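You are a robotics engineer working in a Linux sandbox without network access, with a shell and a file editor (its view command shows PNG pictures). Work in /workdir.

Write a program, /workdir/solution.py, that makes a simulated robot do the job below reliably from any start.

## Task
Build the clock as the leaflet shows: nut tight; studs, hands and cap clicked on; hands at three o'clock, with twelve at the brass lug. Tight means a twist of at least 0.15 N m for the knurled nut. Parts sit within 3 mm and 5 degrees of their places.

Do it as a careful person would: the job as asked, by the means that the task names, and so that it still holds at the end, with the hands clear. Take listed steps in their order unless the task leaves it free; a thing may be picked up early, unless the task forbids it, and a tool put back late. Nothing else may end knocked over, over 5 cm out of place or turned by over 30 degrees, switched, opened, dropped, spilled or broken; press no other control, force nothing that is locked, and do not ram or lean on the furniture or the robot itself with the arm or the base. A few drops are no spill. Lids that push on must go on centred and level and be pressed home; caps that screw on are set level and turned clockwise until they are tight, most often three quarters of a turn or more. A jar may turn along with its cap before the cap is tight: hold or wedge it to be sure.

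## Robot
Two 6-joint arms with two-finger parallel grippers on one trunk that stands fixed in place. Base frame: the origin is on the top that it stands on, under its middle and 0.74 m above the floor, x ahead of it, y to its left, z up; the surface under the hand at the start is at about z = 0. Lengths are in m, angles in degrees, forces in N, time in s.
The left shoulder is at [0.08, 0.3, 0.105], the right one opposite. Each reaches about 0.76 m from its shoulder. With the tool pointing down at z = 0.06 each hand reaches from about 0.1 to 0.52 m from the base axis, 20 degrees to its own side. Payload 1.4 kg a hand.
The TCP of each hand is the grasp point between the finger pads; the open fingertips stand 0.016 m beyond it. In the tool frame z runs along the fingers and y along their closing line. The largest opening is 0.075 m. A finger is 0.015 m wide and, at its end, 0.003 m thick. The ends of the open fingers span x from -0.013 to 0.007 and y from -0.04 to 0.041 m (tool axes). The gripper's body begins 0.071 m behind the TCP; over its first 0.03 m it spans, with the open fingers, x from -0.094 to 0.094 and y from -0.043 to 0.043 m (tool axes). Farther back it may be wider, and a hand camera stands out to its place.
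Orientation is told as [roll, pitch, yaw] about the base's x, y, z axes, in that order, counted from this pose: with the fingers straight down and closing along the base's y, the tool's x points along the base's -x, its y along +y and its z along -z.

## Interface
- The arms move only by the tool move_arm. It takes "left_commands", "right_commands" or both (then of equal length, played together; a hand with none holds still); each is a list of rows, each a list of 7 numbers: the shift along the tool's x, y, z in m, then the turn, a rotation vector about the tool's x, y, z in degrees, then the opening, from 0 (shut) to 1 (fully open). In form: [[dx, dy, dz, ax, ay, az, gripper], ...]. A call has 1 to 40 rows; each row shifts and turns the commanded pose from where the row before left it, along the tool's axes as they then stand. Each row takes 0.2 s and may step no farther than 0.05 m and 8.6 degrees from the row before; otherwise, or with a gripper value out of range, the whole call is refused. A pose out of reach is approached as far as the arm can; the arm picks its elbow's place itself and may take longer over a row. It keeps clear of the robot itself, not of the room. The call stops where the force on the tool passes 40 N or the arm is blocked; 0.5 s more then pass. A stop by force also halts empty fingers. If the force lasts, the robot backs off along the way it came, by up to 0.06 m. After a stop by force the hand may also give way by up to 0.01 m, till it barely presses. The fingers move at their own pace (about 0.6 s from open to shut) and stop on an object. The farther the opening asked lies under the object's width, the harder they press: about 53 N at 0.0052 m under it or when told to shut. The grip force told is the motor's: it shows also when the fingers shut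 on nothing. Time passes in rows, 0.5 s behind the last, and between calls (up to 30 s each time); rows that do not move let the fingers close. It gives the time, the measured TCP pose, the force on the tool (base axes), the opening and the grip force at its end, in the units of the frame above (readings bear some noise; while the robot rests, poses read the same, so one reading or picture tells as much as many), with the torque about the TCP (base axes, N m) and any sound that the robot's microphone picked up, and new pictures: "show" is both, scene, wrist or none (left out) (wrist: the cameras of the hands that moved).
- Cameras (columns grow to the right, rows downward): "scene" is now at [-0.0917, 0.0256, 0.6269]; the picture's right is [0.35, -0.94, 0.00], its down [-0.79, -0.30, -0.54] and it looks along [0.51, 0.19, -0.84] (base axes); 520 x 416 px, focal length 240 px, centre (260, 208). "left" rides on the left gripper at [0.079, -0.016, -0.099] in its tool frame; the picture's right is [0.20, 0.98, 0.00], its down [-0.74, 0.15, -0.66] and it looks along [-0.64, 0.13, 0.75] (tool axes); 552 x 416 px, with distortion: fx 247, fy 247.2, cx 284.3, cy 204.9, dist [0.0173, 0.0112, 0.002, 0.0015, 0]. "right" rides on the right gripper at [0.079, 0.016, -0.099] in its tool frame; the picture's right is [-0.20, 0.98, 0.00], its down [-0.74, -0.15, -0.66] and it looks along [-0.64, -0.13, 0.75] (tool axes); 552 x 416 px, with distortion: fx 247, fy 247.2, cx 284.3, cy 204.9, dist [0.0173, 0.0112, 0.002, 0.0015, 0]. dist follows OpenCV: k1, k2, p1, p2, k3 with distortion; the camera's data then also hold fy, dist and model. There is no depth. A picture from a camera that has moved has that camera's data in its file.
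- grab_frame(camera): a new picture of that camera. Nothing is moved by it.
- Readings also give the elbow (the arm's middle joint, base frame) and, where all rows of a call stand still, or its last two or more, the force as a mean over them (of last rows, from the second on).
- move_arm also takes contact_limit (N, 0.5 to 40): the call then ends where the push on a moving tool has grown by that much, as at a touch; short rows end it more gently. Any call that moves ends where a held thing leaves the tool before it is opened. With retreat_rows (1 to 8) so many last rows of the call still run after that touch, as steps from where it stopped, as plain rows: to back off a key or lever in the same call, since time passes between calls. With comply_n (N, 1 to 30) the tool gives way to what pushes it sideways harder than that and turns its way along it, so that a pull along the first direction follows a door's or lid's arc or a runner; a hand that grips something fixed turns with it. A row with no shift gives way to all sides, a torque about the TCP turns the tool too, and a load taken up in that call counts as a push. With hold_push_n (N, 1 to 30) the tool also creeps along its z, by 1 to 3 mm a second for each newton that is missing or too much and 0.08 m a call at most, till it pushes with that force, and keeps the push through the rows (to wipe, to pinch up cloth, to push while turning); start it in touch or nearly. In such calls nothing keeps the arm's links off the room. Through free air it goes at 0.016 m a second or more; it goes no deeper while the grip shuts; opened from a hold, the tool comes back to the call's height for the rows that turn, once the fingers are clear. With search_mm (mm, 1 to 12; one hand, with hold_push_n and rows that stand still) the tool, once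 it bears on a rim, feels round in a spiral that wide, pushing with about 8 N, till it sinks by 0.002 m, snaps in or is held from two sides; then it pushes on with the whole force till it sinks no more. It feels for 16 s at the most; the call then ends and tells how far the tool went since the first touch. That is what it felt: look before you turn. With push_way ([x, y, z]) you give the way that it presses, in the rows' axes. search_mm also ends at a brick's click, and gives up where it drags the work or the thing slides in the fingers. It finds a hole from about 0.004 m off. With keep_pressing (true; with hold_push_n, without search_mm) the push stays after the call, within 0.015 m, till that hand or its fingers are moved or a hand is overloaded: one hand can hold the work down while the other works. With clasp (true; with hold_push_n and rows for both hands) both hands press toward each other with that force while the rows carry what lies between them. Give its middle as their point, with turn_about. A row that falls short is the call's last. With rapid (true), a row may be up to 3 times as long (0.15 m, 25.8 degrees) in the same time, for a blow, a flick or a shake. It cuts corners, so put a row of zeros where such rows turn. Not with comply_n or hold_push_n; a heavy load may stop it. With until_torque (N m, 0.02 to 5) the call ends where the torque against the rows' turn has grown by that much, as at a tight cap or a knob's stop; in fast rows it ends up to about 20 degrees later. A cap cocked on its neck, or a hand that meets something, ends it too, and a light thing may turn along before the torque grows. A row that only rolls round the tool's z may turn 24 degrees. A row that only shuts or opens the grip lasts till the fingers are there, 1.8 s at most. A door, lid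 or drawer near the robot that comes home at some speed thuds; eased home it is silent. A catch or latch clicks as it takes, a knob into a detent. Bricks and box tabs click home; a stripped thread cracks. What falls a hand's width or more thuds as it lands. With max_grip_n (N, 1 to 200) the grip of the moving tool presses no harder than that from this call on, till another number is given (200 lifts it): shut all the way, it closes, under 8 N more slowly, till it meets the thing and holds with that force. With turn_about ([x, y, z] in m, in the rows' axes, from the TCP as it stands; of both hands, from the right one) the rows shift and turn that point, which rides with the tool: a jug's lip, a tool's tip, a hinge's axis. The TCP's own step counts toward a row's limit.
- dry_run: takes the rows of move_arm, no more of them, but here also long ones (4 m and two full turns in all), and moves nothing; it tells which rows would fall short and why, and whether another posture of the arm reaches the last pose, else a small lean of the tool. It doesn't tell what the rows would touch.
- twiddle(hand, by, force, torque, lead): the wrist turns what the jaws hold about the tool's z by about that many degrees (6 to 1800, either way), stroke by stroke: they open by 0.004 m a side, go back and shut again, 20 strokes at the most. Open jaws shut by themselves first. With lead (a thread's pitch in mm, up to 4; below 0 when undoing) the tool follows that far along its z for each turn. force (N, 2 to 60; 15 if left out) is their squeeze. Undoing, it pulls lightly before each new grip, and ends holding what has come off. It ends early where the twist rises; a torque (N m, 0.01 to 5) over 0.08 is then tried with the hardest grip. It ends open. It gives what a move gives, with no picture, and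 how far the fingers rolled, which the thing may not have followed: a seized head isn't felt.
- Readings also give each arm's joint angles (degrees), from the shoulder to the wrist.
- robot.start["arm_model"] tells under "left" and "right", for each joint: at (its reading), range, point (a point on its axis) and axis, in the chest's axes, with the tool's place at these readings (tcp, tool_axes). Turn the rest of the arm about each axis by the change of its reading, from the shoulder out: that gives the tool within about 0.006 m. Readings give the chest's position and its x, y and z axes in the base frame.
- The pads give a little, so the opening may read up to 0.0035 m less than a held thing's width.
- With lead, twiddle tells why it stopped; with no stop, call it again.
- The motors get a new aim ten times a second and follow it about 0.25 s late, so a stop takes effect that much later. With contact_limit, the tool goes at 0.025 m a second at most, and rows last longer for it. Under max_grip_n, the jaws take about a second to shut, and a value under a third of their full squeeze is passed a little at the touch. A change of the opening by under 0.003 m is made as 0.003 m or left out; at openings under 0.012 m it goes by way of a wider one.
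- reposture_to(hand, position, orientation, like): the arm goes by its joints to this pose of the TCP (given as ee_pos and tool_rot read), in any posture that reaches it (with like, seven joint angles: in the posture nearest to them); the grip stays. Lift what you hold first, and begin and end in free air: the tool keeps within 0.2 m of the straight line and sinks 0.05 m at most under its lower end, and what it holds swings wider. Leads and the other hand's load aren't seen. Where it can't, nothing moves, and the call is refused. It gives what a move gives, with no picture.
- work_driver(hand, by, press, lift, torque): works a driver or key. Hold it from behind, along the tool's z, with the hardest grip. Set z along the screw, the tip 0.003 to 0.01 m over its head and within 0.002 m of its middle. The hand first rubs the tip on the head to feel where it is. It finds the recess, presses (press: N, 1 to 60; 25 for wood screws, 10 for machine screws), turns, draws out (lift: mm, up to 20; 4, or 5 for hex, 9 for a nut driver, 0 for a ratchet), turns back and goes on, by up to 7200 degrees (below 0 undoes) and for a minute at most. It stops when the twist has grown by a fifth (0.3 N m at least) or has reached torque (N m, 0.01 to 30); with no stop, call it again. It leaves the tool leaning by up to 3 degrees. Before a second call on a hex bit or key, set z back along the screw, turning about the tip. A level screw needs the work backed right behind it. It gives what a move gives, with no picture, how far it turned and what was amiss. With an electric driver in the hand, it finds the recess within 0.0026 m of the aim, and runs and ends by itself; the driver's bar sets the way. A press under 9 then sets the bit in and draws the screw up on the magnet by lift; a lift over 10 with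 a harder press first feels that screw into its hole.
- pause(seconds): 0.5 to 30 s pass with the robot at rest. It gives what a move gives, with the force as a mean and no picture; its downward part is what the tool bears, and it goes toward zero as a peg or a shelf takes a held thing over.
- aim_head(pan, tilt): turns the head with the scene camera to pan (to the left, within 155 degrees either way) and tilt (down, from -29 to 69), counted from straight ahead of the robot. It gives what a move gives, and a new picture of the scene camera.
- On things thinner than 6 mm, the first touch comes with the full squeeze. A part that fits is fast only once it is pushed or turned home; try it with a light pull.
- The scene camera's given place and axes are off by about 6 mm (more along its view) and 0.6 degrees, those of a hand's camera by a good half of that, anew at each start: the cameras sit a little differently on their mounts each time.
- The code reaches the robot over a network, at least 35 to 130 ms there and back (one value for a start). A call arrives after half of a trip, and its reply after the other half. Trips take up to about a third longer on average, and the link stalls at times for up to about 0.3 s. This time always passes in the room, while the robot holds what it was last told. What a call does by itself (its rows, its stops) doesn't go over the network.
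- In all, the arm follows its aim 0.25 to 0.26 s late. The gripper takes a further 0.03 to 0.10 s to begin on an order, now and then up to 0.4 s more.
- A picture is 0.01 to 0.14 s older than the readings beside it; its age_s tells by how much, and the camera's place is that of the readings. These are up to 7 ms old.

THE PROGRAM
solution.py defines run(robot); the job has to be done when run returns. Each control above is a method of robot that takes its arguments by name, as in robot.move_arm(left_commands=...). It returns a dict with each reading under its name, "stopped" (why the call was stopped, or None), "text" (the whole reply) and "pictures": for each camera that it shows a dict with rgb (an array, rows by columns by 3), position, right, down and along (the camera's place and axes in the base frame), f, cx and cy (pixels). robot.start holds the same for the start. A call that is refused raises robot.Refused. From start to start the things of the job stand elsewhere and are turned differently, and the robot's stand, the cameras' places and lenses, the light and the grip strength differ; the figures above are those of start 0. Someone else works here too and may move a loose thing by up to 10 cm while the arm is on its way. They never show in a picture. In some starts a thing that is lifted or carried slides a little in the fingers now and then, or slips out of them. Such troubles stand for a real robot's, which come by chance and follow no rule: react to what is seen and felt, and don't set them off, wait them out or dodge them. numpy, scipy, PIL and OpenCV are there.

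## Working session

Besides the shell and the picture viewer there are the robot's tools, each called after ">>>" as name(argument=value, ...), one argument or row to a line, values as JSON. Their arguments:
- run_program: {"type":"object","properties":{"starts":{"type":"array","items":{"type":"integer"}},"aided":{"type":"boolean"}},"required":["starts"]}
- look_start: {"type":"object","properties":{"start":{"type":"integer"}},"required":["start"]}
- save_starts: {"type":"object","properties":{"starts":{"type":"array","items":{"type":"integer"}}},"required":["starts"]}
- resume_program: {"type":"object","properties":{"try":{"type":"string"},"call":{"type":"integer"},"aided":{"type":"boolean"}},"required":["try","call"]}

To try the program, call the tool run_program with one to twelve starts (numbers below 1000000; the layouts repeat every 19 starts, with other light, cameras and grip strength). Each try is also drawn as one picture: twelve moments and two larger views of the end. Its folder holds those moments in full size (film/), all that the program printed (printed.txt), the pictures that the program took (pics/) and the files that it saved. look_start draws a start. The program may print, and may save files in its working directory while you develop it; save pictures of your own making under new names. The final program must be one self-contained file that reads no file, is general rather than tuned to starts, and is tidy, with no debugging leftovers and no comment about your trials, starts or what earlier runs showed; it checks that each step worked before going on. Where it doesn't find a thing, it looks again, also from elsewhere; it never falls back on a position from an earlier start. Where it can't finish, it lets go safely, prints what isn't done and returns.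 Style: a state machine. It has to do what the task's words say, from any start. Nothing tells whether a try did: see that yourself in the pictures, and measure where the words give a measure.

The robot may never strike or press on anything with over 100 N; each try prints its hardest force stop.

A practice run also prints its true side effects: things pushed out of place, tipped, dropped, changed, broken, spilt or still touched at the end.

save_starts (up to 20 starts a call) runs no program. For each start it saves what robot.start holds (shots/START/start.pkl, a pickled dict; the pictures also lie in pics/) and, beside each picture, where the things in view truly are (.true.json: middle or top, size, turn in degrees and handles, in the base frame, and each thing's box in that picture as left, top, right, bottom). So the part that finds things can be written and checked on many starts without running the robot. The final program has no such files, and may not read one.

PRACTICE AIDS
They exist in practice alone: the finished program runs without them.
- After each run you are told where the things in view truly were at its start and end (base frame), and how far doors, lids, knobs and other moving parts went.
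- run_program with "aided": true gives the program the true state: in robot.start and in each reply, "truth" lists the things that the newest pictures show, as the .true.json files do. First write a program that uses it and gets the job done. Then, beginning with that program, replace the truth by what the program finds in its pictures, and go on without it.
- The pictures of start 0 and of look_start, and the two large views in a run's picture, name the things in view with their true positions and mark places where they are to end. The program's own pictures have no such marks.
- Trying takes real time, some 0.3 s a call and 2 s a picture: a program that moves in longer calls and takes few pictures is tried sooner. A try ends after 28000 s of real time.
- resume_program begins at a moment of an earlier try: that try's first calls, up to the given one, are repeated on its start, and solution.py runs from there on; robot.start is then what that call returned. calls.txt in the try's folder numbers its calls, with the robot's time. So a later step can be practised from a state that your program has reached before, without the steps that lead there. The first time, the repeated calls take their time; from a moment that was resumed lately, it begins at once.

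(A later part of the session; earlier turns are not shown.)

```bash
cd /workdir && wc -l src/*.py && cat src/a_geom.py src/d_arm.py
```

```text
   108 src/a_geom.py
   219 src/b_vision.py
   165 src/c_models.py
    65 src/c_survey.py
   404 src/d_arm.py
   285 src/e_bench.py
   242 src/f_rig.py
   636 src/g_job.py
  2124 total
"""Builds the clock: movement, face, washer, nut, four studs, hour hand, minute hand and cap, in this order.

The head camera finds the large things roughly. The hand cameras then fit models of the parts to their pictures;
this also shows how the arms' readings are off. Each part is picked up, carried to the case, set on by sight and
by feel, made fast, and looked at before the next one is taken. `Job` is the state machine that does this.
"""
from collections import namedtuple
from contextlib import suppress
from enum import Enum, auto
from itertools import chain, product

import cv2
import numpy as np
from scipy.spatial.transform import Rotation

MM = 0.001
DEG = np.pi / 180
UP = np.array([0, 0, 1.0])
TOOL_DOWN = np.diag([-1.0, 1.0, -1.0])


# ---------------------------------------------------------------- geometry

def rotation(vector):
    return cv2.Rodrigues(np.asarray(vector, float))[0]


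def rotation_vector(matrix):
    return Rotation.from_matrix(matrix[:3, :3]).as_rotvec()


def frame(place=(0, 0, 0), axes=np.eye(3)):
    pose = np.eye(4)
    pose[:3, :3], pose[:3, 3] = axes, place
    return pose


def shift(x=0.0, y=0.0, z=0.0):
    return frame((x, y, z))


def turn(x=0.0, y=0.0, z=0.0):
    return frame(axes=rotation((x, y, z)))


def at(x, y, z=0.0, yaw=0.0):
    """A level pose, given in mm and degrees."""
    return shift(x * MM, y * MM, z * MM) @ turn(z=yaw * DEG)


def inverse(pose):
    return frame(-pose[:3, :3].T @ pose[:3, 3], pose[:3, :3].T)


def carry(pose, points):
    return np.asarray(points, float) @ pose[:3, :3].T + pose[:3, 3]


def nudge(pose, step):
    """The pose shifted by step[:3] and turned by step[3:], both in its own axes."""
    return pose @ frame(step[:3], rotation(step[3:]))


def difference(start, end):
    """The step that nudges start to end."""
    between = inverse(start) @ end
    return np.r_[between[:3, 3], rotation_vector(between)]


def heading(pose):
    return np.arctan2(pose[1, 0], pose[0, 0])


def tilt(pose):
    return float(np.arccos(np.clip(pose[2, 2], -1, 1)))


def levelled(pose):
    return frame(pose[:3, 3]) @ turn(z=heading(pose))


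def level(yaw):
    return np.array([np.cos(yaw), np.sin(yaw), 0.0])


def wrap(angle, period=2 * np.pi):
    return (angle + period / 2) % period - period / 2


def norm(vector):
    return float(np.linalg.norm(vector))


def post_gaps(balls, posts):
    """The least distance between balls (x, y, z, radius) and upright cylinders (x, y, radius, top)."""
    across = np.linalg.norm(balls[:, None, :2] - posts[:, :2], axis=2) - posts[:, 2]
    above = balls[:, 2:3] - posts[:, 3]
    return (np.hypot(np.maximum(across, 0), np.maximum(above, 0)) - balls[:, 3:]).min(initial=1)


def ball_gaps(balls, others):
    return (np.linalg.norm(balls[:, None, :3] - others[:, :3], axis=2) - balls[:, 3:] - others[:, 3]).min()


def square_up(columns):
    u, _, vt = np.linalg.svd(np.array(columns, float).T)
    return u @ vt


# ---------------------------------------------------------------- the arms and their calibration

POSE_UNITS = np.array([MM, MM, MM, DEG, DEG, DEG])
ROW_GRAIN = [0.1, 0.1, 0.1, 0.01, 0.01, 0.01] * POSE_UNITS  # the robot rounds its rows to this
FULL_OPENING, GENTLE_SQUEEZE, FULL_SQUEEZE = 0.075, 12, 200
ROLLS = np.array(sorted(range(-105, 106, 15), key=abs)) * DEG

Hull = namedtuple('Hull', 'hand forearm upper')


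class Setback(Exception):
    """A step has not worked out; the message tells what was seen or felt."""


class OutOfReach(Setback):
    """An arm has not gone all the way to a pose."""


def upright(tip, yaw, lean=0.0):
    """The tool pose with the fingertips at tip, the camera looking along yaw, the fingers leaning that way."""
    return frame(tip) @ turn(z=yaw) @ turn(y=-lean) @ frame(axes=TOOL_DOWN) @ shift(z=-FINGERTIP * MM)


def leaning(tool, yaw, lean):
    """A tool pose tipped about the fingertips, so that the fingers point more along yaw."""
    return frame(tip_of(tool)) @ turn(*(-lean * level(yaw + np.pi / 2))) @ frame(-tip_of(tool)) @ tool


def squared(grasp):
    """A grasp askew of a hand's blade, as it is once the closing fingers have turned the blade their way."""
    return frame(tip_of(grasp)) @ turn(z=-wrap(heading(grasp), np.pi)) @ frame(-tip_of(grasp)) @ grasp


def sideways(tip, yaw, dip, side):
    """The tool pose with one finger above the other, pointing along yaw and down by dip."""
    return upright(tip, yaw, np.pi / 2 - dip) @ turn(z=side * np.pi / 2)


def rim_pinch(face, yaw, dip, side, opening=32 * MM):
    """The tool pose with the fingers above and below the rim of the face, pointing at its middle."""
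    radius, height = 69 * MM - opening / 2 * np.sin(dip), (4 - 8 * np.tan(dip)) * MM
    return sideways(face[:3, 3] + height * UP - radius * level(yaw), yaw, dip, side)


def rim_raised(face, yaw, dip, side):
    """The same with the rim raised and the hand more level, so that the fingers lie flat on the tipped face."""
    raised = frame(0.002 * level(yaw) + 0.028 * UP) @ face
    return rim_pinch(raised, yaw, max(dip - 11 * DEG, 12 * DEG), side, 18 * MM)


def tip_of(tool):
    return carry(tool, (0, 0, FINGERTIP * MM))


class Arm:
    """One arm. Poses are true poses: `errors` holds what is known of how its readings are off
    (six joint offsets, a shift of the whole arm, and the shift and turn of its camera's mount)."""

    ERROR_SPREAD = np.r_[np.array([0.6, 0.7, 0.7, 3, 3, 3]) * DEG, [4 * MM] * 6, [0.4 * DEG] * 3]
    STIFFNESS = np.array([80, 80, 80, 10, 10, 10])
    WRIST = np.array([-44, 0, -166]) * MM
    HAND = np.array([(-12, 0, -25, 24), (-25, 0, -55, 34), (-30, 0, -85, 40), (-60, 0, -85, 40), (-44, 0, -130, 38),
                     (-44, 0, -170, 45), (30, 0, -110, 25), (80, 0, -105, 30)]) * MM

    def __init__(self, robot, side):
        self.robot, self.side, self.reply = robot, side, robot.start
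        model, chest = robot.start['arm_model'][side], np.array(robot.start['chest position'])
        self.real = [i for i, axis in enumerate(model['axis']) if norm(axis) > 0.5]
        self.first = np.radians(model['at'])[self.real]
        self.limits = np.radians(model['range'])[self.real]
        self.pivots = np.array(model['point'])[self.real] + chest
        self.axes = np.array([np.array(model['axis'][i]) / norm(model['axis'][i]) for i in self.real])
        self.first_tool = frame(np.array(model['tcp']) + chest, square_up(model['tool_axes']))
        self.mount = inverse(self.read_tool()) @ Picture(robot.start['pictures'][side]).pose
        self.errors = np.zeros(15)
        self.aim = self.read_tool()
        self.trim = np.zeros(6)
        self.grip = 1.0
        self.load = (0.0, np.zeros(3))
        self.clicked = False
        self.declined = []
        self.joints, self.way_out = self.first, [self.first]
        self._note(robot.start)

    # -- kinematics

    def _links(self, joints):
        axes, place = np.eye(3), np.zeros(3)
        pivots, directions = np.empty((6, 3)), np.empty((6, 3))
        for i in range(6):
            pivots[i], directions[i] = axes @ self.pivots[i] + place, axes @ self.axes[i]
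            axes = axes @ rotation(self.axes[i] * (joints[i] - self.first[i]))
            place = pivots[i] - axes @ self.pivots[i]
        return frame(place, axes) @ self.first_tool, pivots, directions

    def chain(self, joints):
        """The tool pose at these joint angles, and the Jacobian."""
        tool, pivots, directions = self._links(joints)
        return tool, np.vstack([np.cross(directions, tool[:3, 3] - pivots).T, directions.T])

    def hull(self, joints):
        """Balls (x, y, z, radius) that fill the hand with its wrist, the forearm and the upper arm."""
        offsets, moved = self._offsets(joints, self.errors)
        tool, pivots, _ = self._links(joints + offsets)
        hand = np.vstack([np.c_[carry(tool, self.HAND[:, :3]), self.HAND[:, 3]], (*pivots[4], 0.045)])
        links = [np.c_[np.linspace(pivots[i], pivots[i - 1], 6), [0.045] * 6] for i in (3, 2)]
        return Hull(*(balls + np.r_[moved, 0] for balls in (hand, *links)))

    def unchain(self, tool, joints):
        """Joint angles near the given ones that give this tool pose, or None."""
        for _ in range(25):
            now, jacobian = self.chain(joints)
            miss = np.r_[tool[:3, 3] - now[:3, 3], rotation_vector(tool @ now.T)]
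            if np.abs(miss).max() < 2e-5:
                return joints
            step = jacobian.T @ np.linalg.solve(jacobian @ jacobian.T + 1e-6 * np.eye(6), miss)
            joints = joints + step * min(1, 0.4 / np.abs(step).max())
        return None

    def _offsets(self, joints, errors):
        """Joint offsets, with the wrist's sag under the gripper's weight, and the arm's shift."""
        tool, jacobian = self.chain(joints)
        lever = -(jacobian[2] + np.cross(jacobian[3:].T, tool[:3, :3] @ (-0.044, 0, -0.1))[:, 2])
        sag = np.array([0, 0, 0, 0.1, 0.05, 0]) * lever
        drift = self.chain(self.first + errors[:6])[0][:3, 3] - self.first_tool[:3, 3]
        return errors[:6] + sag, errors[6:9] - drift

    def tool_at(self, joints, errors=None):
        offsets, moved = self._offsets(joints, self.errors if errors is None else errors)
        return frame(moved) @ self.chain(joints + offsets)[0]

    def camera_at(self, joints, errors):
        return self.tool_at(joints, errors) @ nudge(np.eye(4), errors[9:]) @ self.mount

    def solve(self, tool, seed=None):
        """The joint readings at which the tool truly has this pose, or None."""
        joints = self.joints if seed is None else seed
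        for _ in range(2):
            offsets, moved = self._offsets(joints, self.errors)
            joints = self.unchain(frame(-moved) @ tool, joints + offsets)
            if joints is None:
                return None
            joints = joints - offsets
        return joints

    def margin(self, joints):
        """How far the joints are from their nearest limit, both as they read and as they truly stand."""
        if joints is None:
            return -np.pi
        both = np.array([joints, joints + self.errors[:6]])
        return float(np.minimum(both - self.limits[:, 0], self.limits[:, 1] - both).min())

    def leeway(self, joints):
        """The same for planning: the elbow is to stay bent, since an arm stretched out sways."""
        return -np.pi if joints is None else min(self.margin(joints), joints[2] - 27 * DEG)

    def has_declined(self, tool):
        """Whether the robot, which keeps clear of its own body, has fallen short of a pose much like this one."""
        steps = (difference(tool, each) for each in self.declined)
        return any(norm(step[:3]) < 0.03 and norm(step[3:]) < 35 * DEG for step in steps)

    def bearing(self, point):
        return float(np.arctan2(point[1] - self.pivots[0, 1], point[0] - self.pivots[0, 0]))

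    def posture(self, tool):
        """The joint readings for a pose, with the elbow up."""
        bearing = self.bearing(carry(tool, self.WRIST))
        local = rotation((0, 0, -bearing)) @ tool[:3, :3]
        pitch, swerve = np.arctan2(local[0, 2], local[2, 2]) % (2 * np.pi), np.arcsin(np.clip(local[1, 2], -1, 1))
        roll = heading(rotation((swerve, 0, 0)) @ rotation((0, -pitch, 0)) @ local)
        mirror = np.sign(self.axes[0, 2])
        seed = np.array([mirror * bearing, 0.5, 1.6, pitch - 2.1, np.pi / 2 - mirror * swerve, mirror * roll])
        if abs(roll) > self.limits[5, 1] + 5 * DEG:
            return None
        return self.solve(tool, seed)

    def drawn_in(self, joints):
        """The posture with the same hand, lifted and close to the shoulder."""
        inward = joints.copy()
        inward[1:4] = 7 * DEG, 93 * DEG, joints[1:4].sum() - 100 * DEG
        return np.clip(inward, self.limits[:, 0] + 4 * DEG, self.limits[:, 1] - 4 * DEG)

    # -- readings

    def read_tool(self):
        angles = Rotation.from_euler('xyz', self.reply[self.side + '_tool_rot'], degrees=True)
        return frame(self.reply[self.side + '_ee_pos'], angles.as_matrix() @ TOOL_DOWN)

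    def _note(self, reply):
        self.reply = reply
        self.clicked |= any(sound in str(reply.get('heard')) for sound in ('snap', 'click'))
        rough = np.radians(reply[self.side + '_joint angles'])[self.real]
        exact = self.unchain(self.read_tool(), rough)
        self.joints = rough if exact is None else exact

    @property
    def tool(self):
        return self.tool_at(self.joints)

    def lowest(self, tool):
        """The height of the lowest point of the fingers at a pose."""
        return min(carry(tool, finger.corners)[:, 2].min() for finger in fingertips(self.opening))

    @property
    def opening(self):
        return self.reply[self.side + '_opening']

    @property
    def borne(self):
        """The upward force on the hand."""
        return self.reply[self.side + '_force'][2]

    @property
    def twist(self):
        """The torque on the hand about the upright."""
        return self.reply[self.side + '_ft_torque'][2]

    def look(self):
        picture = Picture(self.robot.grab_frame(camera=self.side)['pictures'][self.side])
        picture.joints, picture.opening = self.joints, self.opening
        return self.locate(picture)

    def locate(self, picture):
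        """Place a picture's camera, and the gripper before it, by what is now known of the arm's errors."""
        picture.pose, tool = self.camera_at(picture.joints, self.errors), self.tool_at(picture.joints)
        picture.cover = [carry(tool, piece) for piece in gripper_shape(picture.opening)]
        return picture

    # -- moving

    def _send(self, aims, rest=1, **options):
        """Send the arm through these poses of its readings. False where a torque asked for has ended it."""
        rows, last = [], self.aim
        for aim in aims:
            step = difference(last, aim)
            pieces = int(max(norm(step[:3]) / 0.045, norm(step[3:]) / (8.4 * DEG))) + 1
            rows += [nudge(last, step * piece / pieces) for piece in range(1, pieces + 1)]
            last = aim
        rows += [last] * rest
        for first in range(0, len(rows), 40):
            commands = []
            for row in rows[first:first + 40]:
                step = np.round(difference(self.aim, row) / ROW_GRAIN) * ROW_GRAIN
                commands.append([*map(float, step[:3]), *map(float, np.degrees(step[3:])), self.grip])
                self.aim = nudge(self.aim, step)
            self._note(self.robot.move_arm(**{self.side + '_commands': commands}, **options))
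            stopped = self.reply['stopped']
            if stopped or 'out of reach' in self.reply['text']:
                self.aim = self.read_tool()
                if not stopped:
                    self.declined.append(last)
                    raise OutOfReach('the %s hand cannot reach the place' % self.side)
                if 'torque grew' not in stopped:
                    raise Setback('the %s hand was %s' % (self.side, stopped.split(';')[0]))
                return False
        return True

    def _aim_for(self, joints, push=0.0):
        """What to command so that the soft joints come to these readings, bearing the load and pressing down."""
        tool, jacobian = self.chain(joints)
        wrench = sum(force * np.r_[UP, np.cross(tool[:3, :3] @ point, UP)]
                     for force, point in (self.load, (-push, (0, 0, FINGERTIP * MM))))
        return self.chain(joints + self.trim + jacobian.T @ wrench / self.STIFFNESS)[0]

    def glide(self, *tools, pace=0.02, push=0.0, **options):
        """Go straight from pose to pose, pace at most in a row; with push, pressing down by that force."""
        joints, aims = self.joints, [self.aim]
        for tool in tools:
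            joints = self.solve(tool, joints)
            if self.margin(joints) < 0:
                raise Setback('the %s hand cannot reach the place' % self.side)
            start, step = aims[-1], difference(aims[-1], self._aim_for(joints, push))
            count = int(max(norm(step[:3]) / pace, norm(step[3:]) / (8.3 * DEG))) + 1
            aims += [nudge(start, step * i / count) for i in range(1, count + 1)]
        return self._send(aims[1:], **options)

    def swing(self, *postures):
        """Go from posture to posture by way of the joints, and no lower than the straight lines between them."""
        aims, self.trim = [], np.zeros(6)
        for start, end in zip((self.joints, *postures), postures):
            ends = self.chain(start)[0], self.chain(end)[0]
            count = int(max(norm(difference(*ends)[:3]) / 0.022, np.abs(end - start).max() / (5.5 * DEG))) + 2
            for share in np.arange(1, count + 1) / count:
                share = share - 0.6 * np.sin(2 * np.pi * share) / (2 * np.pi)
                between = start + (end - start) * share
                tool = self.chain(between)[0]
                dip = ends[0][2, 3] * (1 - share) + ends[1][2, 3] * share - tool[2, 3]
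                raised = self.unchain(shift(z=max(0, dip)) @ tool, between)
                aims.append(self._aim_for(raised if self.margin(raised) > 2 * DEG else between))
        self._send(aims, rest=6 if postures[-1][2] < 40 * DEG else 1)

    def correct(self, tool, gain=0.5):
        """Allow from now on for how far the joints' friction has left the tool from this pose."""
        self.trim = np.clip(self.trim + gain * (self.solve(tool) - self.joints), -3 * DEG, 3 * DEG)

    def settle(self, tool, within=0.6 * MM):
        """Go to a pose close by, again and again until the fingertips are there."""
        for _ in range(6):
            self.glide(tool, pace=0.01, rest=0)
            miss = tip_of(self.tool) - tip_of(tool)
            log('   settle', (miss / MM).round(1))
            if max(norm(miss[:2]), 0.7 * abs(miss[2])) < within:
                return True
            self.correct(tool)
        return False

    def lower(self, tool, heights=(10, 4), within=0.6 * MM):
        """Come down to a pose in steps (mm above it), correcting on the way."""
        for height in heights:
            stop = shift(z=height * MM) @ tool
            self.glide(stop, pace=0.01, rest=0)
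            self.correct(stop)
        return self.settle(tool, within)

    def touch(self, tool, deepest):
        """Feel down from a pose in short steps until the hand stalls; tells whether something bears it."""
        heights = []
        for depth in np.arange(0, deepest, 2 * MM):
            self.glide(shift(z=-depth) @ tool, pace=0.003, rest=0)
            stalled = sum(height - self.tool[2, 3] < 0.7 * MM for height in heights)
            heights.append(self.tool[2, 3])
            log('   touch', depth / MM, (self.tool[2, 3] - tool[2, 3] + depth) / MM, self.reply[self.side + '_force'])
            if stalled and 2 * stalled + self.borne > 6.5:
                return True
        return False

    def rise(self, height):
        """Lift the hand straight up by this much, or as far as the arm reaches. Where the robot finds its own body
        in the way, the hand leaves as it has come."""
        tools = (shift(z=part) @ self.tool for part in np.arange(height, 0, -0.004))
        tool = next((tool for tool in tools if self.margin(self.solve(tool)) > 1.5 * DEG), None)
        if tool is None:
            return
        try:
            self.glide(tool, rest=0)
        except OutOfReach:
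            if norm((self.tool_at(self.way_out[0]) - self.tool)[:2, 3]) > 0.05:
                raise
            self.swing(*self.way_out)

    def set_grip(self, width, wait=True, squeeze=FULL_SQUEEZE):
        self.grip = float(np.clip(width / FULL_OPENING, 0, 1))
        if wait:
            self._send([], rest=3, max_grip_n=squeeze)

    def holds(self, width):
        return self.grip == 0 and -3.6 * MM < self.opening - width < 1.2 * MM


class Calibration:
    """A Kalman filter over both arms' errors and the places of the things that stand still."""

    def __init__(self, arms):
        self.arms = {arm.side: (arm, slice(15 * i, 15 * i + 15)) for i, arm in enumerate(arms)}
        self.state = np.zeros(30)
        self.doubt = np.diag(np.tile(Arm.ERROR_SPREAD, 2) ** 2)
        self.marks = {}

    def add_mark(self, name, pose):
        """Start, or start again, to follow a thing that lies flat on the table."""
        if name not in self.marks:
            self.marks[name] = slice(len(self.state), len(self.state) + 3)
            self.state, self.doubt = np.pad(self.state, (0, 3)), np.pad(self.doubt, (0, 3))
        own = self.marks[name]
        self.state[own] = *pose[:2, 3], heading(pose)
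        self.doubt[own], self.doubt[:, own] = 0, 0
        self.doubt[own, own] = np.diag([15 * MM, 15 * MM, 4 * DEG]) ** 2

    def loosen(self, name):
        """Allow for a thing having been nudged."""
        self.doubt[self.marks[name], self.marks[name]] += np.diag([2 * MM, 2 * MM, 1.5 * DEG]) ** 2

    def mark(self, name, state=None):
        x, y, yaw = (self.state if state is None else state)[self.marks[name]]
        return shift(x, y) @ turn(z=yaw)

    def _update(self, misfit, noise):
        state = self.state
        for _ in range(2):
            now = misfit(state)
            rates = np.array([misfit(state + 1e-5 * unit) - now for unit in np.eye(len(state))]).T / 1e-5
            spread = rates @ self.doubt @ rates.T + noise
            gain = self.doubt @ rates.T @ np.linalg.inv(spread)
            surprise = now + rates @ (self.state - state)
            state = self.state - gain @ surprise
        if surprise @ np.linalg.solve(spread, surprise) > 60:
            return False
        self.state, self.doubt = state, self.doubt - gain @ spread @ gain.T
        for arm, own in self.arms.values():
            arm.errors = self.state[own].copy()
        return True

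    def saw_mark(self, arm, name, picture, fit):
        own, seen = self.arms[arm.side][1], inverse(picture.pose) @ fit.pose
        noise = np.linalg.inv(fit.weight + np.eye(6)) + np.diag(([0.5, 0.5, 0.3, 0.15, 0.15, 0.2] * POSE_UNITS) ** 2)
        return self._update(lambda state: difference(self.mark(name, state),
                                                     arm.camera_at(picture.joints, state[own]) @ seen), noise)

    def saw_fingers(self, arm, picture, fit):
        own, seen = self.arms[arm.side][1], inverse(picture.pose) @ fit.pose
        noise = 2 * np.linalg.inv(fit.weight[:3, :3] + np.eye(3)) + np.eye(3) * (0.15 * MM) ** 2
        return self._update(lambda state: (nudge(np.eye(4), state[own][9:]) @ arm.mount @ seen)[:3, 3], noise)
```

```bash
cd /workdir && cat src/f_rig.py && sed -n 1,330p src/g_job.py
```

```text
# ---------------------------------------------------------------- the bench as the cameras see it

UNSURE = np.array([10, 10, 6, 2, 2, 3]) * POSE_UNITS
KNOWN = np.array([5, 5, 3, 0.8, 0.8, 2]) * POSE_UNITS
LYING = np.array([8, 8, 0.3, 0.1, 0.1, 6]) * POSE_UNITS
FALLEN = np.array([10, 10, 10, 12, 12, 6]) * POSE_UNITS
SLID = np.array([4, 0.7, 4, 0.05, 0.05, 0.05]) * POSE_UNITS
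SLID_AND_TURNED = np.array([4, 0.7, 4, 0.5, 6, 1.5]) * POSE_UNITS
STEADY = 0.2 * POSE_UNITS
SHIFTED = np.array([1, 1, 0.01, 0.01, 0.01, 0.01]) * POSE_UNITS
STOCKED_BOARD = BOARD + [solid for name in HANDS for solid in placed(PARTS[name].model, PARTS[name].stock)]


def fit_face(picture, guess, spread, reach, span=8):
    """The face: first its disc, then the turn at which its four holes show."""
    disc = fit_model(picture, FACE[:1] + FACE[5:], guess, spread, reach)
    holes = recognise(picture, untraced(FACE[:1]) + FACE[1:5], turnings(disc.pose, 2, span), SHIFTED, 2)
    fit = fit_model(picture, FACE, frame(disc.pose[:3, 3], holes.pose[:3, :3]), spread)
    log('face', disc.quality, holes.quality, fit.quality, pp(fit.pose), near('face', fit.pose))
    return fit._replace(quality=min(fit.quality, 2 * holes.quality))


def fit_movement(picture, guess):
    """The movement: flat on the table, unless it fits much better at some height or tilt."""
    flat = recognise(picture, MOVEMENT, turnings(guess, 10), LYING * 2, 40)
    guesses = [shift(z=height * MM) @ each for height in (8, 20) for each in turnings(guess, 10)]
    fallen = fit_model(picture, MOVEMENT, recognise(picture, MOVEMENT, guesses, FALLEN, 40, 'floor').pose, FALLEN,
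                       ground='floor')
    log('movement', flat.quality, fallen.quality, pp(fallen.pose))
    askew = fallen.quality > flat.quality + 0.1 and (tilt(fallen.pose) > 5 * DEG or fallen.pose[2, 3] > 6 * MM)
    return fallen if askew else flat._replace(pose=levelled(flat.pose))


def fit_before(picture, model, guess, spread, reach, scenery):
    """Fit a model that stands out against other solids, which are given in the base frame."""
    return fit_model(picture, untraced(placed(scenery, inverse(guess))) + model, guess, spread, reach)


class Rig(Bench):
    """Finds things, and learns from them how the arms' readings are off."""

    def __init__(self, robot):
        super().__init__(robot)
        self.calibration = Calibration([self.left, self.right])
        self.fingers_seen = set()

    def scan(self, pan):
        """Likely places of the large things, by the head camera."""
        for arm in (self.left, self.right):
            self.park(arm)
        picture = Picture(self.robot.aim_head(pan=pan, tilt=58)['pictures']['scene'])
        for arm in (self.left, self.right):
            picture.cover += [ball[:3] + ball[3] * block(-1, 1, -1, 1, -1, 1) / MM
                              for ball in chain(*arm.hull(arm.joints))]
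            picture.cover.append(arm.pivots[0] * [1, 1, 0] + block(-60, 55, -110, 110, 0, 30))
        picture.cover.append(np.vstack([cylinder(55, 0, 20), block(-200, 0, -45, 45, 0, 1)]))
        found = {name: find_outline(picture, *how) for name, how in OUTLINES.items()}
        log('scan', {name: [(round(score, 2), *(pose[:2, 3] / MM).round().tolist()) for score, pose in some[:2]] for name, some in found.items()})
        return {name: [pose @ at(0, 0, STAND_TOP * (name == 'face')) for score, pose in some if score > 0.2]
                for name, some in found.items()}

    def see_fingers(self, arm, picture):
        cover, picture.cover = picture.cover, picture.cover[:-2]
        fit = fit_model(picture, fingertips(arm.opening), arm.tool, [4, 4, 4, 0.05, 0.05, 0.05] * POSE_UNITS, reach=16)
        picture.cover = cover
        log('fingers', arm.side, fit.quality, difference(arm.tool, fit.pose)[:3] / MM)
        if fit.quality > 0.75 and self.calibration.saw_fingers(arm, picture, fit):
            self.fingers_seen.add(arm.side)

    def see_mark(self, arm, picture, name, fit):
        """Take in a fit of the case or the board."""
        log('mark', arm.side, name, fit.quality, difference(self.places[name], fit.pose) / POSE_UNITS)
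        if fit.quality < 0.55:
            return False
        taken = self.calibration.saw_mark(arm, name, picture, fit)
        self.places.update({mark: self.calibration.mark(mark) for mark in self.calibration.marks})
        log('   taken', taken, pp(self.places[name]), near(name, self.places[name]))
        return taken

    def walk_round(self, arm, name, views):
        """Pictures of the case or the board from several sides. They also show where the fingers are."""
        pictures = []
        for turned, height, back in views:
            picture = self.view(arm, self.places[name][:3, 3], height, turned * DEG, back)
            if picture is not None:
                self.see_fingers(arm, picture)
                pictures.append(picture)
        return pictures

    def identify(self, arm, name, pictures):
        """Find out which way round the case or the board lies, by the picture that shows it best."""
        guess, model = self.places[name], CASE if name == 'case' else STOCKED_BOARD
        guesses = turnings(guess, 5) if name == 'case' else [each for quarter in turnings(guess, 90)
                                                             for each in turnings(quarter, 3, 6)]
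        fits = [recognise(arm.locate(picture), model, guesses, UNSURE, 45) for picture in pictures]
        log('identify', name, [(round(fit.quality, 2), round(heading(fit.pose) / DEG)) for fit in fits], near(name, guess))
        best = max(fits, key=lambda fit: fit.quality, default=None)
        if best is None or best.quality < 0.65:
            raise Setback('the %s is not to be made out' % name)
        self.calibration.add_mark(name, best.pose)
        self.places[name] = self.calibration.mark(name)

    def study(self, arm, name, pictures):
        """Learn from pictures of the case or the board; tells in how many of them it was seen."""
        seen = 0
        for picture in pictures:
            fit = fit_model(arm.locate(picture), CASE if name == 'case' else BOARD, self.places[name], UNSURE, 30)
            seen += self.see_mark(arm, picture, name, fit)
        return seen

    def scenery(self):
        """What may lie behind a part in a picture, in the base frame."""
        return placed(BOARD, self.places['board']) + placed(clock(self.fitted), self.case)

    def see_board(self, picture):
        """The board's pose by this picture, or None."""
        fit = fit_model(picture, BOARD, self.places['board'], UNSURE, 30)
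        log('board', fit.quality, fit.count, difference(self.places['board'], fit.pose) / POSE_UNITS)
        return fit.pose if fit.quality > 0.75 else None

    def see_part(self, picture, name, guess, reach, least=0.42):
        """Where a part lies that is expected at a pose, or None."""
        scenery = placed(self.scenery(), frame((guess - self.places.get(name, guess))[:3, 3]))
        fit = fit_before(picture, placed(PARTS[name].model, inverse(levelled(guess)) @ guess), levelled(guess), LYING,
                         reach, scenery)
        log('see', name, fit.quality, fit.count, difference(guess, fit.pose) / POSE_UNITS, near(name, fit.pose))
        if fit.quality < least or fit.count < 8:
            return None
        turned = heading(fit.pose) - heading(guess) if name in POINTED else 0.0
        return frame((*fit.pose[:2, 3], guess[2, 3])) @ turn(z=turned) @ frame(axes=guess[:3, :3])

    def views(self, point, height, turns=(0,), back=0.01):
        """Pictures of a place from these sides, each by the nearer hand that can show it."""
        arms = sorted((self.left, self.right), key=lambda arm: norm(point - arm.pivots[0]) + 0.1 * (arm is self.right))
        for turned in turns:
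            for arm in arms:
                picture = self.view(arm, point, height, turned * DEG, back)
                if picture is not None:
                    yield picture
                    break

    def see_on_peg(self, name):
        """The pose of a part that still sits on its peg, or None."""
        stock = self.places['board'] @ PARTS[name].stock
        for picture in self.views(stock[:3, 3], 0.075):
            board = self.see_board(picture)
            peg = stock if board is None else levelled(board @ PARTS[name].stock)
            place = self.see_part(picture, name, peg, 14, 0.55)
            log('on peg', name, board is not None, None if place is None else (place - peg)[:2, 3] / MM)
            if place is not None and norm((place - peg)[:2, 3]) < (9 if board is None else 5) * MM:
                return frame(stock[:3, 3], place[:3, :3])
        return None

    def spot(self, picture, name, around, radius):
        """Where a picture shows the colour and outline of a small part, away from the other things; best first."""
        posts = self.posts([name])
        found = [(score, pose) for ground in np.array([0, BOARD_TOP, FACE_TOP]) * MM
                 for score, pose in find_part(picture, name, ground, around, radius)
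                 if score > 0.33 and self.ground(pose[:3, 3]) == ground
                 and post_gaps(np.r_[pose[:2, 3], ground, 0] + MM * np.array([(0, 0, 2, 0), (0, 0, 12, 3)]), posts) > 0]
        log('spot', name, [(round(score, 2), *(pose[:3, 3] / MM).round().tolist()) for score, pose in found], near(name, frame(around)))
        return [pose for _, pose in sorted(found, key=lambda each: -each[0])]

    def confirm(self, name, guess):
        """The place of a small part by a close look at where it seems to lie, or None."""
        for picture in self.views(guess[:3, 3], guess[2, 3] + 0.06):
            for closer in self.spot(picture, name, guess[:3, 3], 0.02)[:1]:
                place = self.see_part(picture, name, closer, 8, 0.57 if name in HANDS else 0.42)
                if place is not None and coverage(picture, PARTS[name].model, place) > 0.45:
                    return place
        return None

    def search(self, name, around):
        """Where a small part lies, by views of the place where it was last and then of the whole bench; or None."""
        bench = [(x, y, 0) for y in (0, 0.2, -0.2, 0.4) for x in (0.22, 0.42)] + [(0.07, 0.13, 0), (0.07, -0.13, 0)]
        for point, turns in [(around * [1, 1, 0], (0, 75, -75)), *((np.array(each), (0,)) for each in bench)]:
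            for picture in self.views(point, 0.13, turns):
                for guess in self.spot(picture, name, point, 0.15)[:2]:
                    place = self.confirm(name, guess)
                    if place is not None:
                        return place
        return None

    def see_lie(self, name):
        """The pose of a part that may have toppled, by which of its lies best explains views from three sides."""
        place, (bore, tips) = self.places[name], LIES[name]
        point, scenery = place[:3, 3], self.scenery()
        lies = [place] + [toppled(name, point, yaw * DEG, tip * DEG)
                          for tip in tips for yaw in range(0, 360 if tip < 180 else 1, 15)]
        scores = np.zeros(len(lies))
        for picture in self.views(point, point[2] + 0.06, (0, 100, -100), 0.05):
            scores[0] += 2
            for i, pose in enumerate(lies):
                model, ray = PARTS[name].model, picture.pose[:3, 3] - point
                if bore and pose[:3, 2] @ ray < -0.2 * norm(ray):
                    model = model + [Solid(sheet(ring(bore), 0), 'dark')]
                model = placed(model, frame(-point) @ pose)
                found = fit_before(picture, model, frame(point), SHIFTED * 8, 10, scenery).pose
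                scores[i] += support(picture, untraced(placed(scenery, inverse(found))) + model, found)
        log('lie', name, round(tilt(lies[scores.argmax()]) / DEG), {t: round(max(s for s, p in zip(scores, lies) if abs(tilt(p) / DEG - t) < 3)) for t in (0, *tips)}, near(name, place))
        return lies[scores.argmax()]

    def see_clock(self, picture, hidden=()):
        """The case's pose by a picture of it and all that is on it, partly behind solids given in the base frame."""
        model = clock(self.fitted) + untraced(placed(hidden, inverse(self.case)))
        fit = fit_model(picture, model, self.case, KNOWN, 10)
        log('clock', fit.quality, difference(self.case, fit.pose) / POSE_UNITS, near('case', fit.pose))
        if fit.quality < 0.5:
            raise Setback('the clock is not to be seen where it stood')
        return fit

    def see_seated(self, picture, name):
        """How a part on the clock is shifted and turned from its seat; None if the picture does not show it there."""
        part = PARTS[name]
        others = [each for each in self.fitted if each != name]
        case = self.see_clock(picture, placed(part.model, self.case @ part.seat)).pose
        seat = case @ part.seat
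        fit = max((fit_before(picture, part.model, guess, LYING, 8, placed(clock(others), case))
                   for guess in (turnings(seat, 8, 40) if name in HANDS else [seat])), key=lambda each: each.quality)
        covered = fit.quality - 0.15 if name in POINTED else coverage(picture, part.model, seat)
        log('inspect', name, fit.quality, covered, difference(seat, fit.pose) / POSE_UNITS, near(name, fit.pose))
        if covered < 0.45:
            return None
        return difference(seat, fit.pose) * (fit.quality > 0.6)

    def follow_case(self, picture, fit):
        self.calibration.loosen('case')
        self.see_mark(self.left, picture, 'case', fit)

    def seat_by_picture(self, picture, name, case, hidden):
        """A part's seat in the case's frame, moved to where the spindle or the pin shows."""
        seat = PARTS[name].seat
        if name == 'movement':
            return seat
        model = [solid._replace(traced=solid.traced and np.abs(solid.corners - seat[:3, 3])[:, :2].max() < 0.013
                                and solid.paint != 'hole') for solid in clock(self.fitted)]
        fit = fit_model(picture, model + untraced(placed(hidden, inverse(case))), case, SHIFTED)
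        log('seat', fit.quality, fit.count, difference(case, fit.pose)[:2] / MM)
        sound = fit.quality > 0.65 and norm(difference(case, fit.pose)[:2]) < MM
        return inverse(case) @ fit.pose @ seat if sound else seat


# ---------------------------------------------------------------- the job

PANS = (10, -15, 35)


class State(Enum):
    SURVEY = auto()
    CALIBRATE = auto()
    CHOOSE = auto()
    FIND = auto()
    SEARCH = auto()
    EXAMINE = auto()
    PICK = auto()
    HAND_OVER = auto()
    SET_ON = auto()
    LET_GO = auto()
    TIGHTEN = auto()
    POINT_HAND = auto()
    SNAP = auto()
    PRESS = auto()
    LIFT_FACE = auto()
    LAY_FACE = auto()
    CHECK_FACE = auto()
    NUDGE_FACE = auto()
    INSPECT = auto()
    RECOVER = auto()
    GIVE_UP = auto()
    FINISH = auto()
    END = auto()


def spiral(pitch, count):
    """Evenly spread places round a middle, the nearest first."""
    index = np.arange(count)
    return pitch * 0.55 * np.sqrt(index)[:, None] * np.c_[np.cos(2.4 * index), np.sin(2.4 * index)]


class Job:
    """The state machine. Each state is a method that returns the next state, or raises a Setback."""

    def __init__(self, robot):
        self.robot, self.rig = robot, Rig(robot)
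        self.likely = {}
        self.name = None
        self.arm = self.rig.left
        self.held = None
        self.width = 0.0
        self.whereabouts = None
        self.target = None
        self.setbacks = []

    @property
    def part(self):
        return PARTS[self.name]

    @property
    def righting(self):
        return self.target is not None and tilt(self.target) > 10 * DEG

    def run(self, state=State.SURVEY):
        while state is not State.END:
            log_state(self, state)
            try:
                state = getattr(self, state.name.lower())()
            except (Setback, self.robot.Refused) as setback:
                log('SETBACK', self.name, setback)
                print('Setback: %s.' % setback)
                self.setbacks.append(str(setback))
                state = {State.GIVE_UP: State.FINISH, State.FINISH: State.END}.get(state, State.RECOVER)
        missing = [name for name in PARTS if name not in self.rig.fitted]
        if missing:
            print('Not fitted: %s.' % ', '.join(missing))
            print('What went wrong: %s.' % '; '.join(dict.fromkeys(self.setbacks)))
        else:
            print('The clock is built.')

    # -- getting to know the bench

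    def survey(self):
        for pan in PANS:
            self.likely = self.rig.scan(pan)
            if all(self.likely[name] for name in ('case', 'board', 'face', 'movement')):
                self.rig.places.update({name: poses[0] for name, poses in self.likely.items() if poses})
                self.rig.places['stand'] = self.rig.places['face'] @ at(0, 0, -STAND_TOP)
                return State.CALIBRATE
        raise Setback('the case, the board, the face and the movement are not all in sight')

    def calibrate(self):
        rig = self.rig
        views = [(0, 0.1, 0), (70, 0.08, 0.02), (-70, 0.08, 0.02), (0, 0.065, 0.02)]
        for arm, name in ((rig.left, 'case'), (rig.right, 'board')):
            pictures = rig.walk_round(arm, name, views)
            rig.identify(arm, name, pictures)
            if rig.study(arm, name, pictures) < 2:
                raise Setback('the views of the %s do not agree' % name)
        for arm, name in ((rig.right, 'case'), (rig.left, 'board')):
            rig.study(arm, name, rig.walk_round(arm, name, [(0, 0.1, 0.02)]))
            if arm.side not in rig.fingers_seen:
                raise Setback('the %s camera does not show the fingers' % arm.side)
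        rig.places.update({name: rig.places['board'] @ part.stock for name, part in PARTS.items()
                           if part.stock is not None})
        return State.CHOOSE

    def choose(self):
        self.name = next((name for name in PARTS if name not in self.rig.fitted), None)
        self.setbacks = []
        for arm in (self.rig.left, self.rig.right):
            arm.clicked, arm.declined = False, []
        if self.name is None:
            return State.FINISH
        return State.FIND if self.part.stock is None else State.PICK

    def find(self):
        rig = self.rig
        for guess in self.likely[self.name][:3]:
            for picture in rig.views(guess[:3, 3], 0.09):
                if self.name == 'face':
                    fit = fit_face(picture, frame(guess[:3, 3]), LYING * 2, 45, 45)
                else:
                    fit = fit_movement(picture, guess)
                log('find', self.name, fit.quality, pp(fit.pose), near(self.name, fit.pose))
                if fit.quality < 0.6:
                    continue
                if self.name == 'face':
                    rig.places['face'] = levelled(fit.pose)
                    return State.LIFT_FACE
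                self.arm, self.target, rig.places['movement'] = rig.left, rig.case @ self.part.seat, fit.pose
                off = difference(self.target, fit.pose)
                return State.INSPECT if norm(off[:3]) < 4 * MM and norm(off[3:]) < 4 * DEG else State.PICK
        raise Setback('the %s is not to be found' % self.name)

    def search(self):
        """Look for a small part that has gone astray: on its seat, on its peg, then all round."""
        rig, name = self.rig, self.name
        seat, stock = rig.case @ self.part.seat, rig.places['board'] @ self.part.stock
        rig.places.pop(name, None)
        if norm((self.whereabouts - seat[:3, 3])[:2]) < 0.05:
            if any(rig.see_seated(picture, name) is not None for picture in rig.views(seat[:3, 3], 0.1)):
                self.arm, self.target, self.width = rig.left, seat, self.part.width * MM
                return {'washer': State.INSPECT, 'nut': State.TIGHTEN}.get(name, State.PRESS)
        place = rig.see_on_peg(name) if norm((self.whereabouts - stock[:3, 3])[:2]) < 0.03 else None
        if place is None:
            place = rig.search(name, self.whereabouts)
        if place is None:
            raise Setback('the %s is not to be found' % name)
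        rig.places[name] = place
        return State.EXAMINE

    def examine(self):
        """After a mishap, see whether a part on the table or the board still stands upright."""
        place = self.rig.places[self.name]
        if self.setbacks and self.name in LIES and place[2, 3] < self.rig.ground(place[:3, 3]) + 2 * MM:
            self.rig.places[self.name] = self.rig.see_lie(self.name)
        return State.PICK

    # -- taking parts to the case

    def pick(self):
        rig, name, place = self.rig, self.name, self.rig.places[self.name]
        self.whereabouts, ground = place[:3, 3], rig.ground(place[:3, 3])
        arm, grasp, self.target = rig.plan_pick(name)
        by_spindle = name == 'movement' and self.target is not None
        self.arm, self.width = arm, (9.5 if by_spindle else self.part.width) * MM
        if abs(grasp[2, 1]) > 0.7:
            self.width = 2 * norm(middle_of(name)) + MM

        def see(picture, guess, reach):
            found = rig.see_part(picture, name, guess, reach)
            if found is None:
                raise Setback('the %s is not where it lay' % name)
            return found

        rig.park(rig.other(arm))
        arm.set_grip(self.width + GRIP_ROOM + 0.003 * (name == 'movement'), wait=False)
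        rig.travel(arm, shift(z=0.05 if name == 'movement' else 0.035) @ place @ grasp)
        picture = arm.look()
        board = rig.see_board(picture) if ground == BOARD_TOP * MM else None
        flat = levelled(place if board is None else board @ inverse(rig.places['board']) @ levelled(place))
        expected = flat @ inverse(levelled(place)) @ place
        place = see(picture, expected, 35 if board is None else 14)
        if norm((place - expected)[:2, 3]) > 0.02 or abs(difference(expected, place)[5]) > 10 * DEG:
            raise Setback('the %s has been moved' % name)
        if not arm.settle(shift(z=0.014) @ place @ grasp, 3 * MM):
            raise Setback('the fingers do not get over the %s' % name)
        ground += (place - rig.places[name])[2, 3]
        if not by_spindle and arm.touch(shift(z=ground + 0.004 - arm.lowest(place @ grasp)) @ place @ grasp, 0.024):
            log('  ground off', (arm.lowest(arm.tool) - ground) / MM)
            place = see(arm.look(), shift(z=arm.lowest(arm.tool) - ground + 0.5 * MM) @ place, 16)
            ground = arm.lowest(arm.tool)
        arm.lower(shift(z=max(0, ground - arm.lowest(place @ grasp))) @ place @ grasp, (4,))
        self.held = inverse(arm.tool) @ see(arm.look(), place, 6)
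        self.held[1, 3] = 0
        if name in HANDS and tip_of(grasp)[0] > 10 * MM:
            self.held, self.width = inverse(squared(grasp)), BLADES[name][0] * MM
        for squeeze in (GENTLE_SQUEEZE, FULL_SQUEEZE):
            arm.set_grip(0, squeeze=squeeze)
            log_arm(arm, 'grip')
            if not arm.holds(self.width):
                raise Setback('the fingers did not close on the %s' % name)
        gripped = rig.see_part(arm.look(), name, arm.tool @ self.held, 6, 0.8 if name == 'cap' else 0.6)
        if gripped is not None:
            self.held = inverse(arm.tool) @ gripped
        log('held', pp(self.held))
        del rig.places[name]
        arm.glide(shift(z=0.02) @ arm.tool, pace=0.008, rest=0)
        return State.SET_ON if self.target is None else State.HAND_OVER

    def check_grip(self):
        if not self.arm.holds(self.width):
            raise Setback('the %s has slipped out of the fingers' % self.name)

    def hang(self):
        """How far the held part reaches below the fingertips."""
        return max(0.0, tip_of(self.arm.tool)[2] - (self.arm.tool @ self.held)[2, 3])

    def release(self, width, rise=0.035):
        self.arm.glide(self.arm.tool, rest=0)
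        self.arm.set_grip(width)
        self.held = None
        self.arm.rise(rise)

    def put_down(self, place):
        arm, tool = self.arm, place @ inverse(self.held)
        tool = shift(z=max(0, -arm.lowest(tool))) @ tool
        self.rig.travel(arm, shift(z=0.014) @ tool, self.hang())
        arm.correct(shift(z=0.014) @ tool)
        self.check_grip()
        arm.touch(shift(z=0.002) @ tool, 0.022)
        log_arm(arm, 'put')
        self.release(arm.opening + 0.018, 0.045)

    def hand_over(self):
        self.put_down(self.target)
        self.whereabouts = self.target[:3, 3]
        if self.righting:
            raise Setback('the %s had toppled and has been turned over' % self.name)
        self.rig.places[self.name] = resting(self.name, self.target)
        return State.EXAMINE

    def sight(self):
        """Look at the held part and the clock together: the picture, the clock's fit, and whether the part slid."""
        self.check_grip()
        picture = self.arm.look()
        case = self.rig.see_clock(picture, placed(self.part.model, self.arm.tool @ self.held))
        return picture, case, self.check_hold(picture, placed(clock(self.rig.fitted), case.pose))

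    def check_hold(self, picture, scenery):
        """See whether the part has slid in the fingers, and if so, where to."""
        tool, model = self.arm.tool, placed(self.part.model, self.held)
        steady = fit_before(picture, model, tool, STEADY, 0, scenery)
        spread, turns = SLID, [(0, 0)]
        if self.name in POINTED:
            spread, turns = SLID_AND_TURNED, [(0, 0), (-7, 0), (7, 0)]
            if steady.quality < 0.7:
                turns += [(0, side * yaw) for yaw in (5, 10, 15, 20, 25) for side in (-1, 1)]
        fits = [fit_before(picture, model, tool @ turn(0, *np.radians(each)), spread, 12, scenery) for each in turns]
        fit = max(fits, key=lambda each: each.quality + 0.05 * (each is fits[0]))
        log('in hand', steady.quality, fit.quality, fit.count, difference(tool, fit.pose) / POSE_UNITS, near(self.name, fit.pose @ self.held))
        slid = fit.quality - steady.quality > np.clip(0.65 - steady.quality, 0.15, 0.4)
        if slid:
            log('  SLID')
            self.held = inverse(tool) @ fit.pose @ self.held
        return slid

    def pin_down(self, picture, ledge):
        """The part rests on a ledge: so it is where its line of sight meets that height."""
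        pose = self.arm.tool @ self.held
        ray = pose[:3, 3] - picture.pose[:3, 3]
        self.held = inverse(self.arm.tool) @ frame(ray * (ledge - self.height()) * MM / ray[2]) @ pose
        log('  held', pp(self.held))

    def above_seat(self, height, offset=(0, 0)):
        """The tool pose that holds the part this many mm above its seat."""
        return shift(*offset, height * MM) @ self.target @ inverse(self.held)

    def height(self):
        return ((self.arm.tool @ self.held)[2, 3] - self.target[2, 3]) / MM

    def aim_at(self, seat, share=1.0):
        """Move the target toward a seat as a picture has shown it."""
        turned = wrap(heading(seat) - heading(self.target)) if self.name in POINTED else 0.0
        self.target = frame(share * (seat - self.target)[:3, 3]) @ self.target @ turn(z=share * turned)

    def set_on(self):
        rig, arm, part = self.rig, self.arm, self.part
        self.target = rig.case @ part.seat
        if self.name not in POINTED:
            facing = heading(inverse(self.held) @ frame(axes=TOOL_DOWN))
            self.target = frame(self.target[:3, 3]) @ turn(z=arm.bearing(self.target[:3, 3]) - facing)
        rig.travel(arm, self.above_seat(part.ledges[0] + 17), self.hang())
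        self.whereabouts = self.target[:3, 3]
        picture, case, _ = self.sight()
        seat = rig.seat_by_picture(picture, self.name, case.pose, placed(part.model, arm.tool @ self.held))
        rig.follow_case(picture, case)
        self.aim_at(arm.camera_at(picture.joints, arm.errors) @ inverse(picture.pose) @ case.pose @ seat)
        if part.probe:
            self.probe(seat)
        self.thread_on(seat)
        return {'movement': State.LET_GO, 'washer': State.LET_GO, 'nut': State.TIGHTEN,
                'hour hand': State.POINT_HAND, 'minute hand': State.POINT_HAND}.get(self.name, State.SNAP)

    def probe(self, seat):
        """Rest the part beside its way in. Its height is then known, so that a picture tells just where it is."""
        arm, ledge = self.arm, self.part.ledges[0]
        for side in (1, -1):
            aside = side * self.part.probe * MM * arm.tool[:2, 1]
            arm.lower(self.above_seat(ledge + 6, aside), (3,), 1.2 * MM)
            if arm.touch(self.above_seat(ledge, aside), 0.014) and -1.5 < self.height() - ledge < 5.5:
                log('  probed', self.height() - ledge)
                picture, case, _ = self.sight()
                self.aim_at(case.pose @ seat)
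                return self.pin_down(picture, ledge)
            log('  PROBE MISSED', self.height() - ledge)
            arm.glide(self.above_seat(ledge + 9, aside), pace=0.005)
        raise Setback('the %s does not come to rest where it should' % self.name)

    def thread_on(self, seat):
        """Lower the part past its ledges. Where it catches, aim better, and at where the way in is likeliest now."""
        ledges, aim, gain = list(self.part.ledges), np.zeros(2), 0.7
        spots = spiral(0.3 * MM, 400)
        odds = (1 + (np.linalg.norm(spots, axis=1) / (0.9 * MM)) ** 2) ** -2
        for _ in range(14 if self.part.probe else 30):
            spot = spots[odds.argmax()]
            while self.passes(ledges[0], aim + spot):
                del ledges[0]
                if not ledges:
                    return
            miss = (self.arm.tool @ self.held - self.target)[:2, 3] - spot
```

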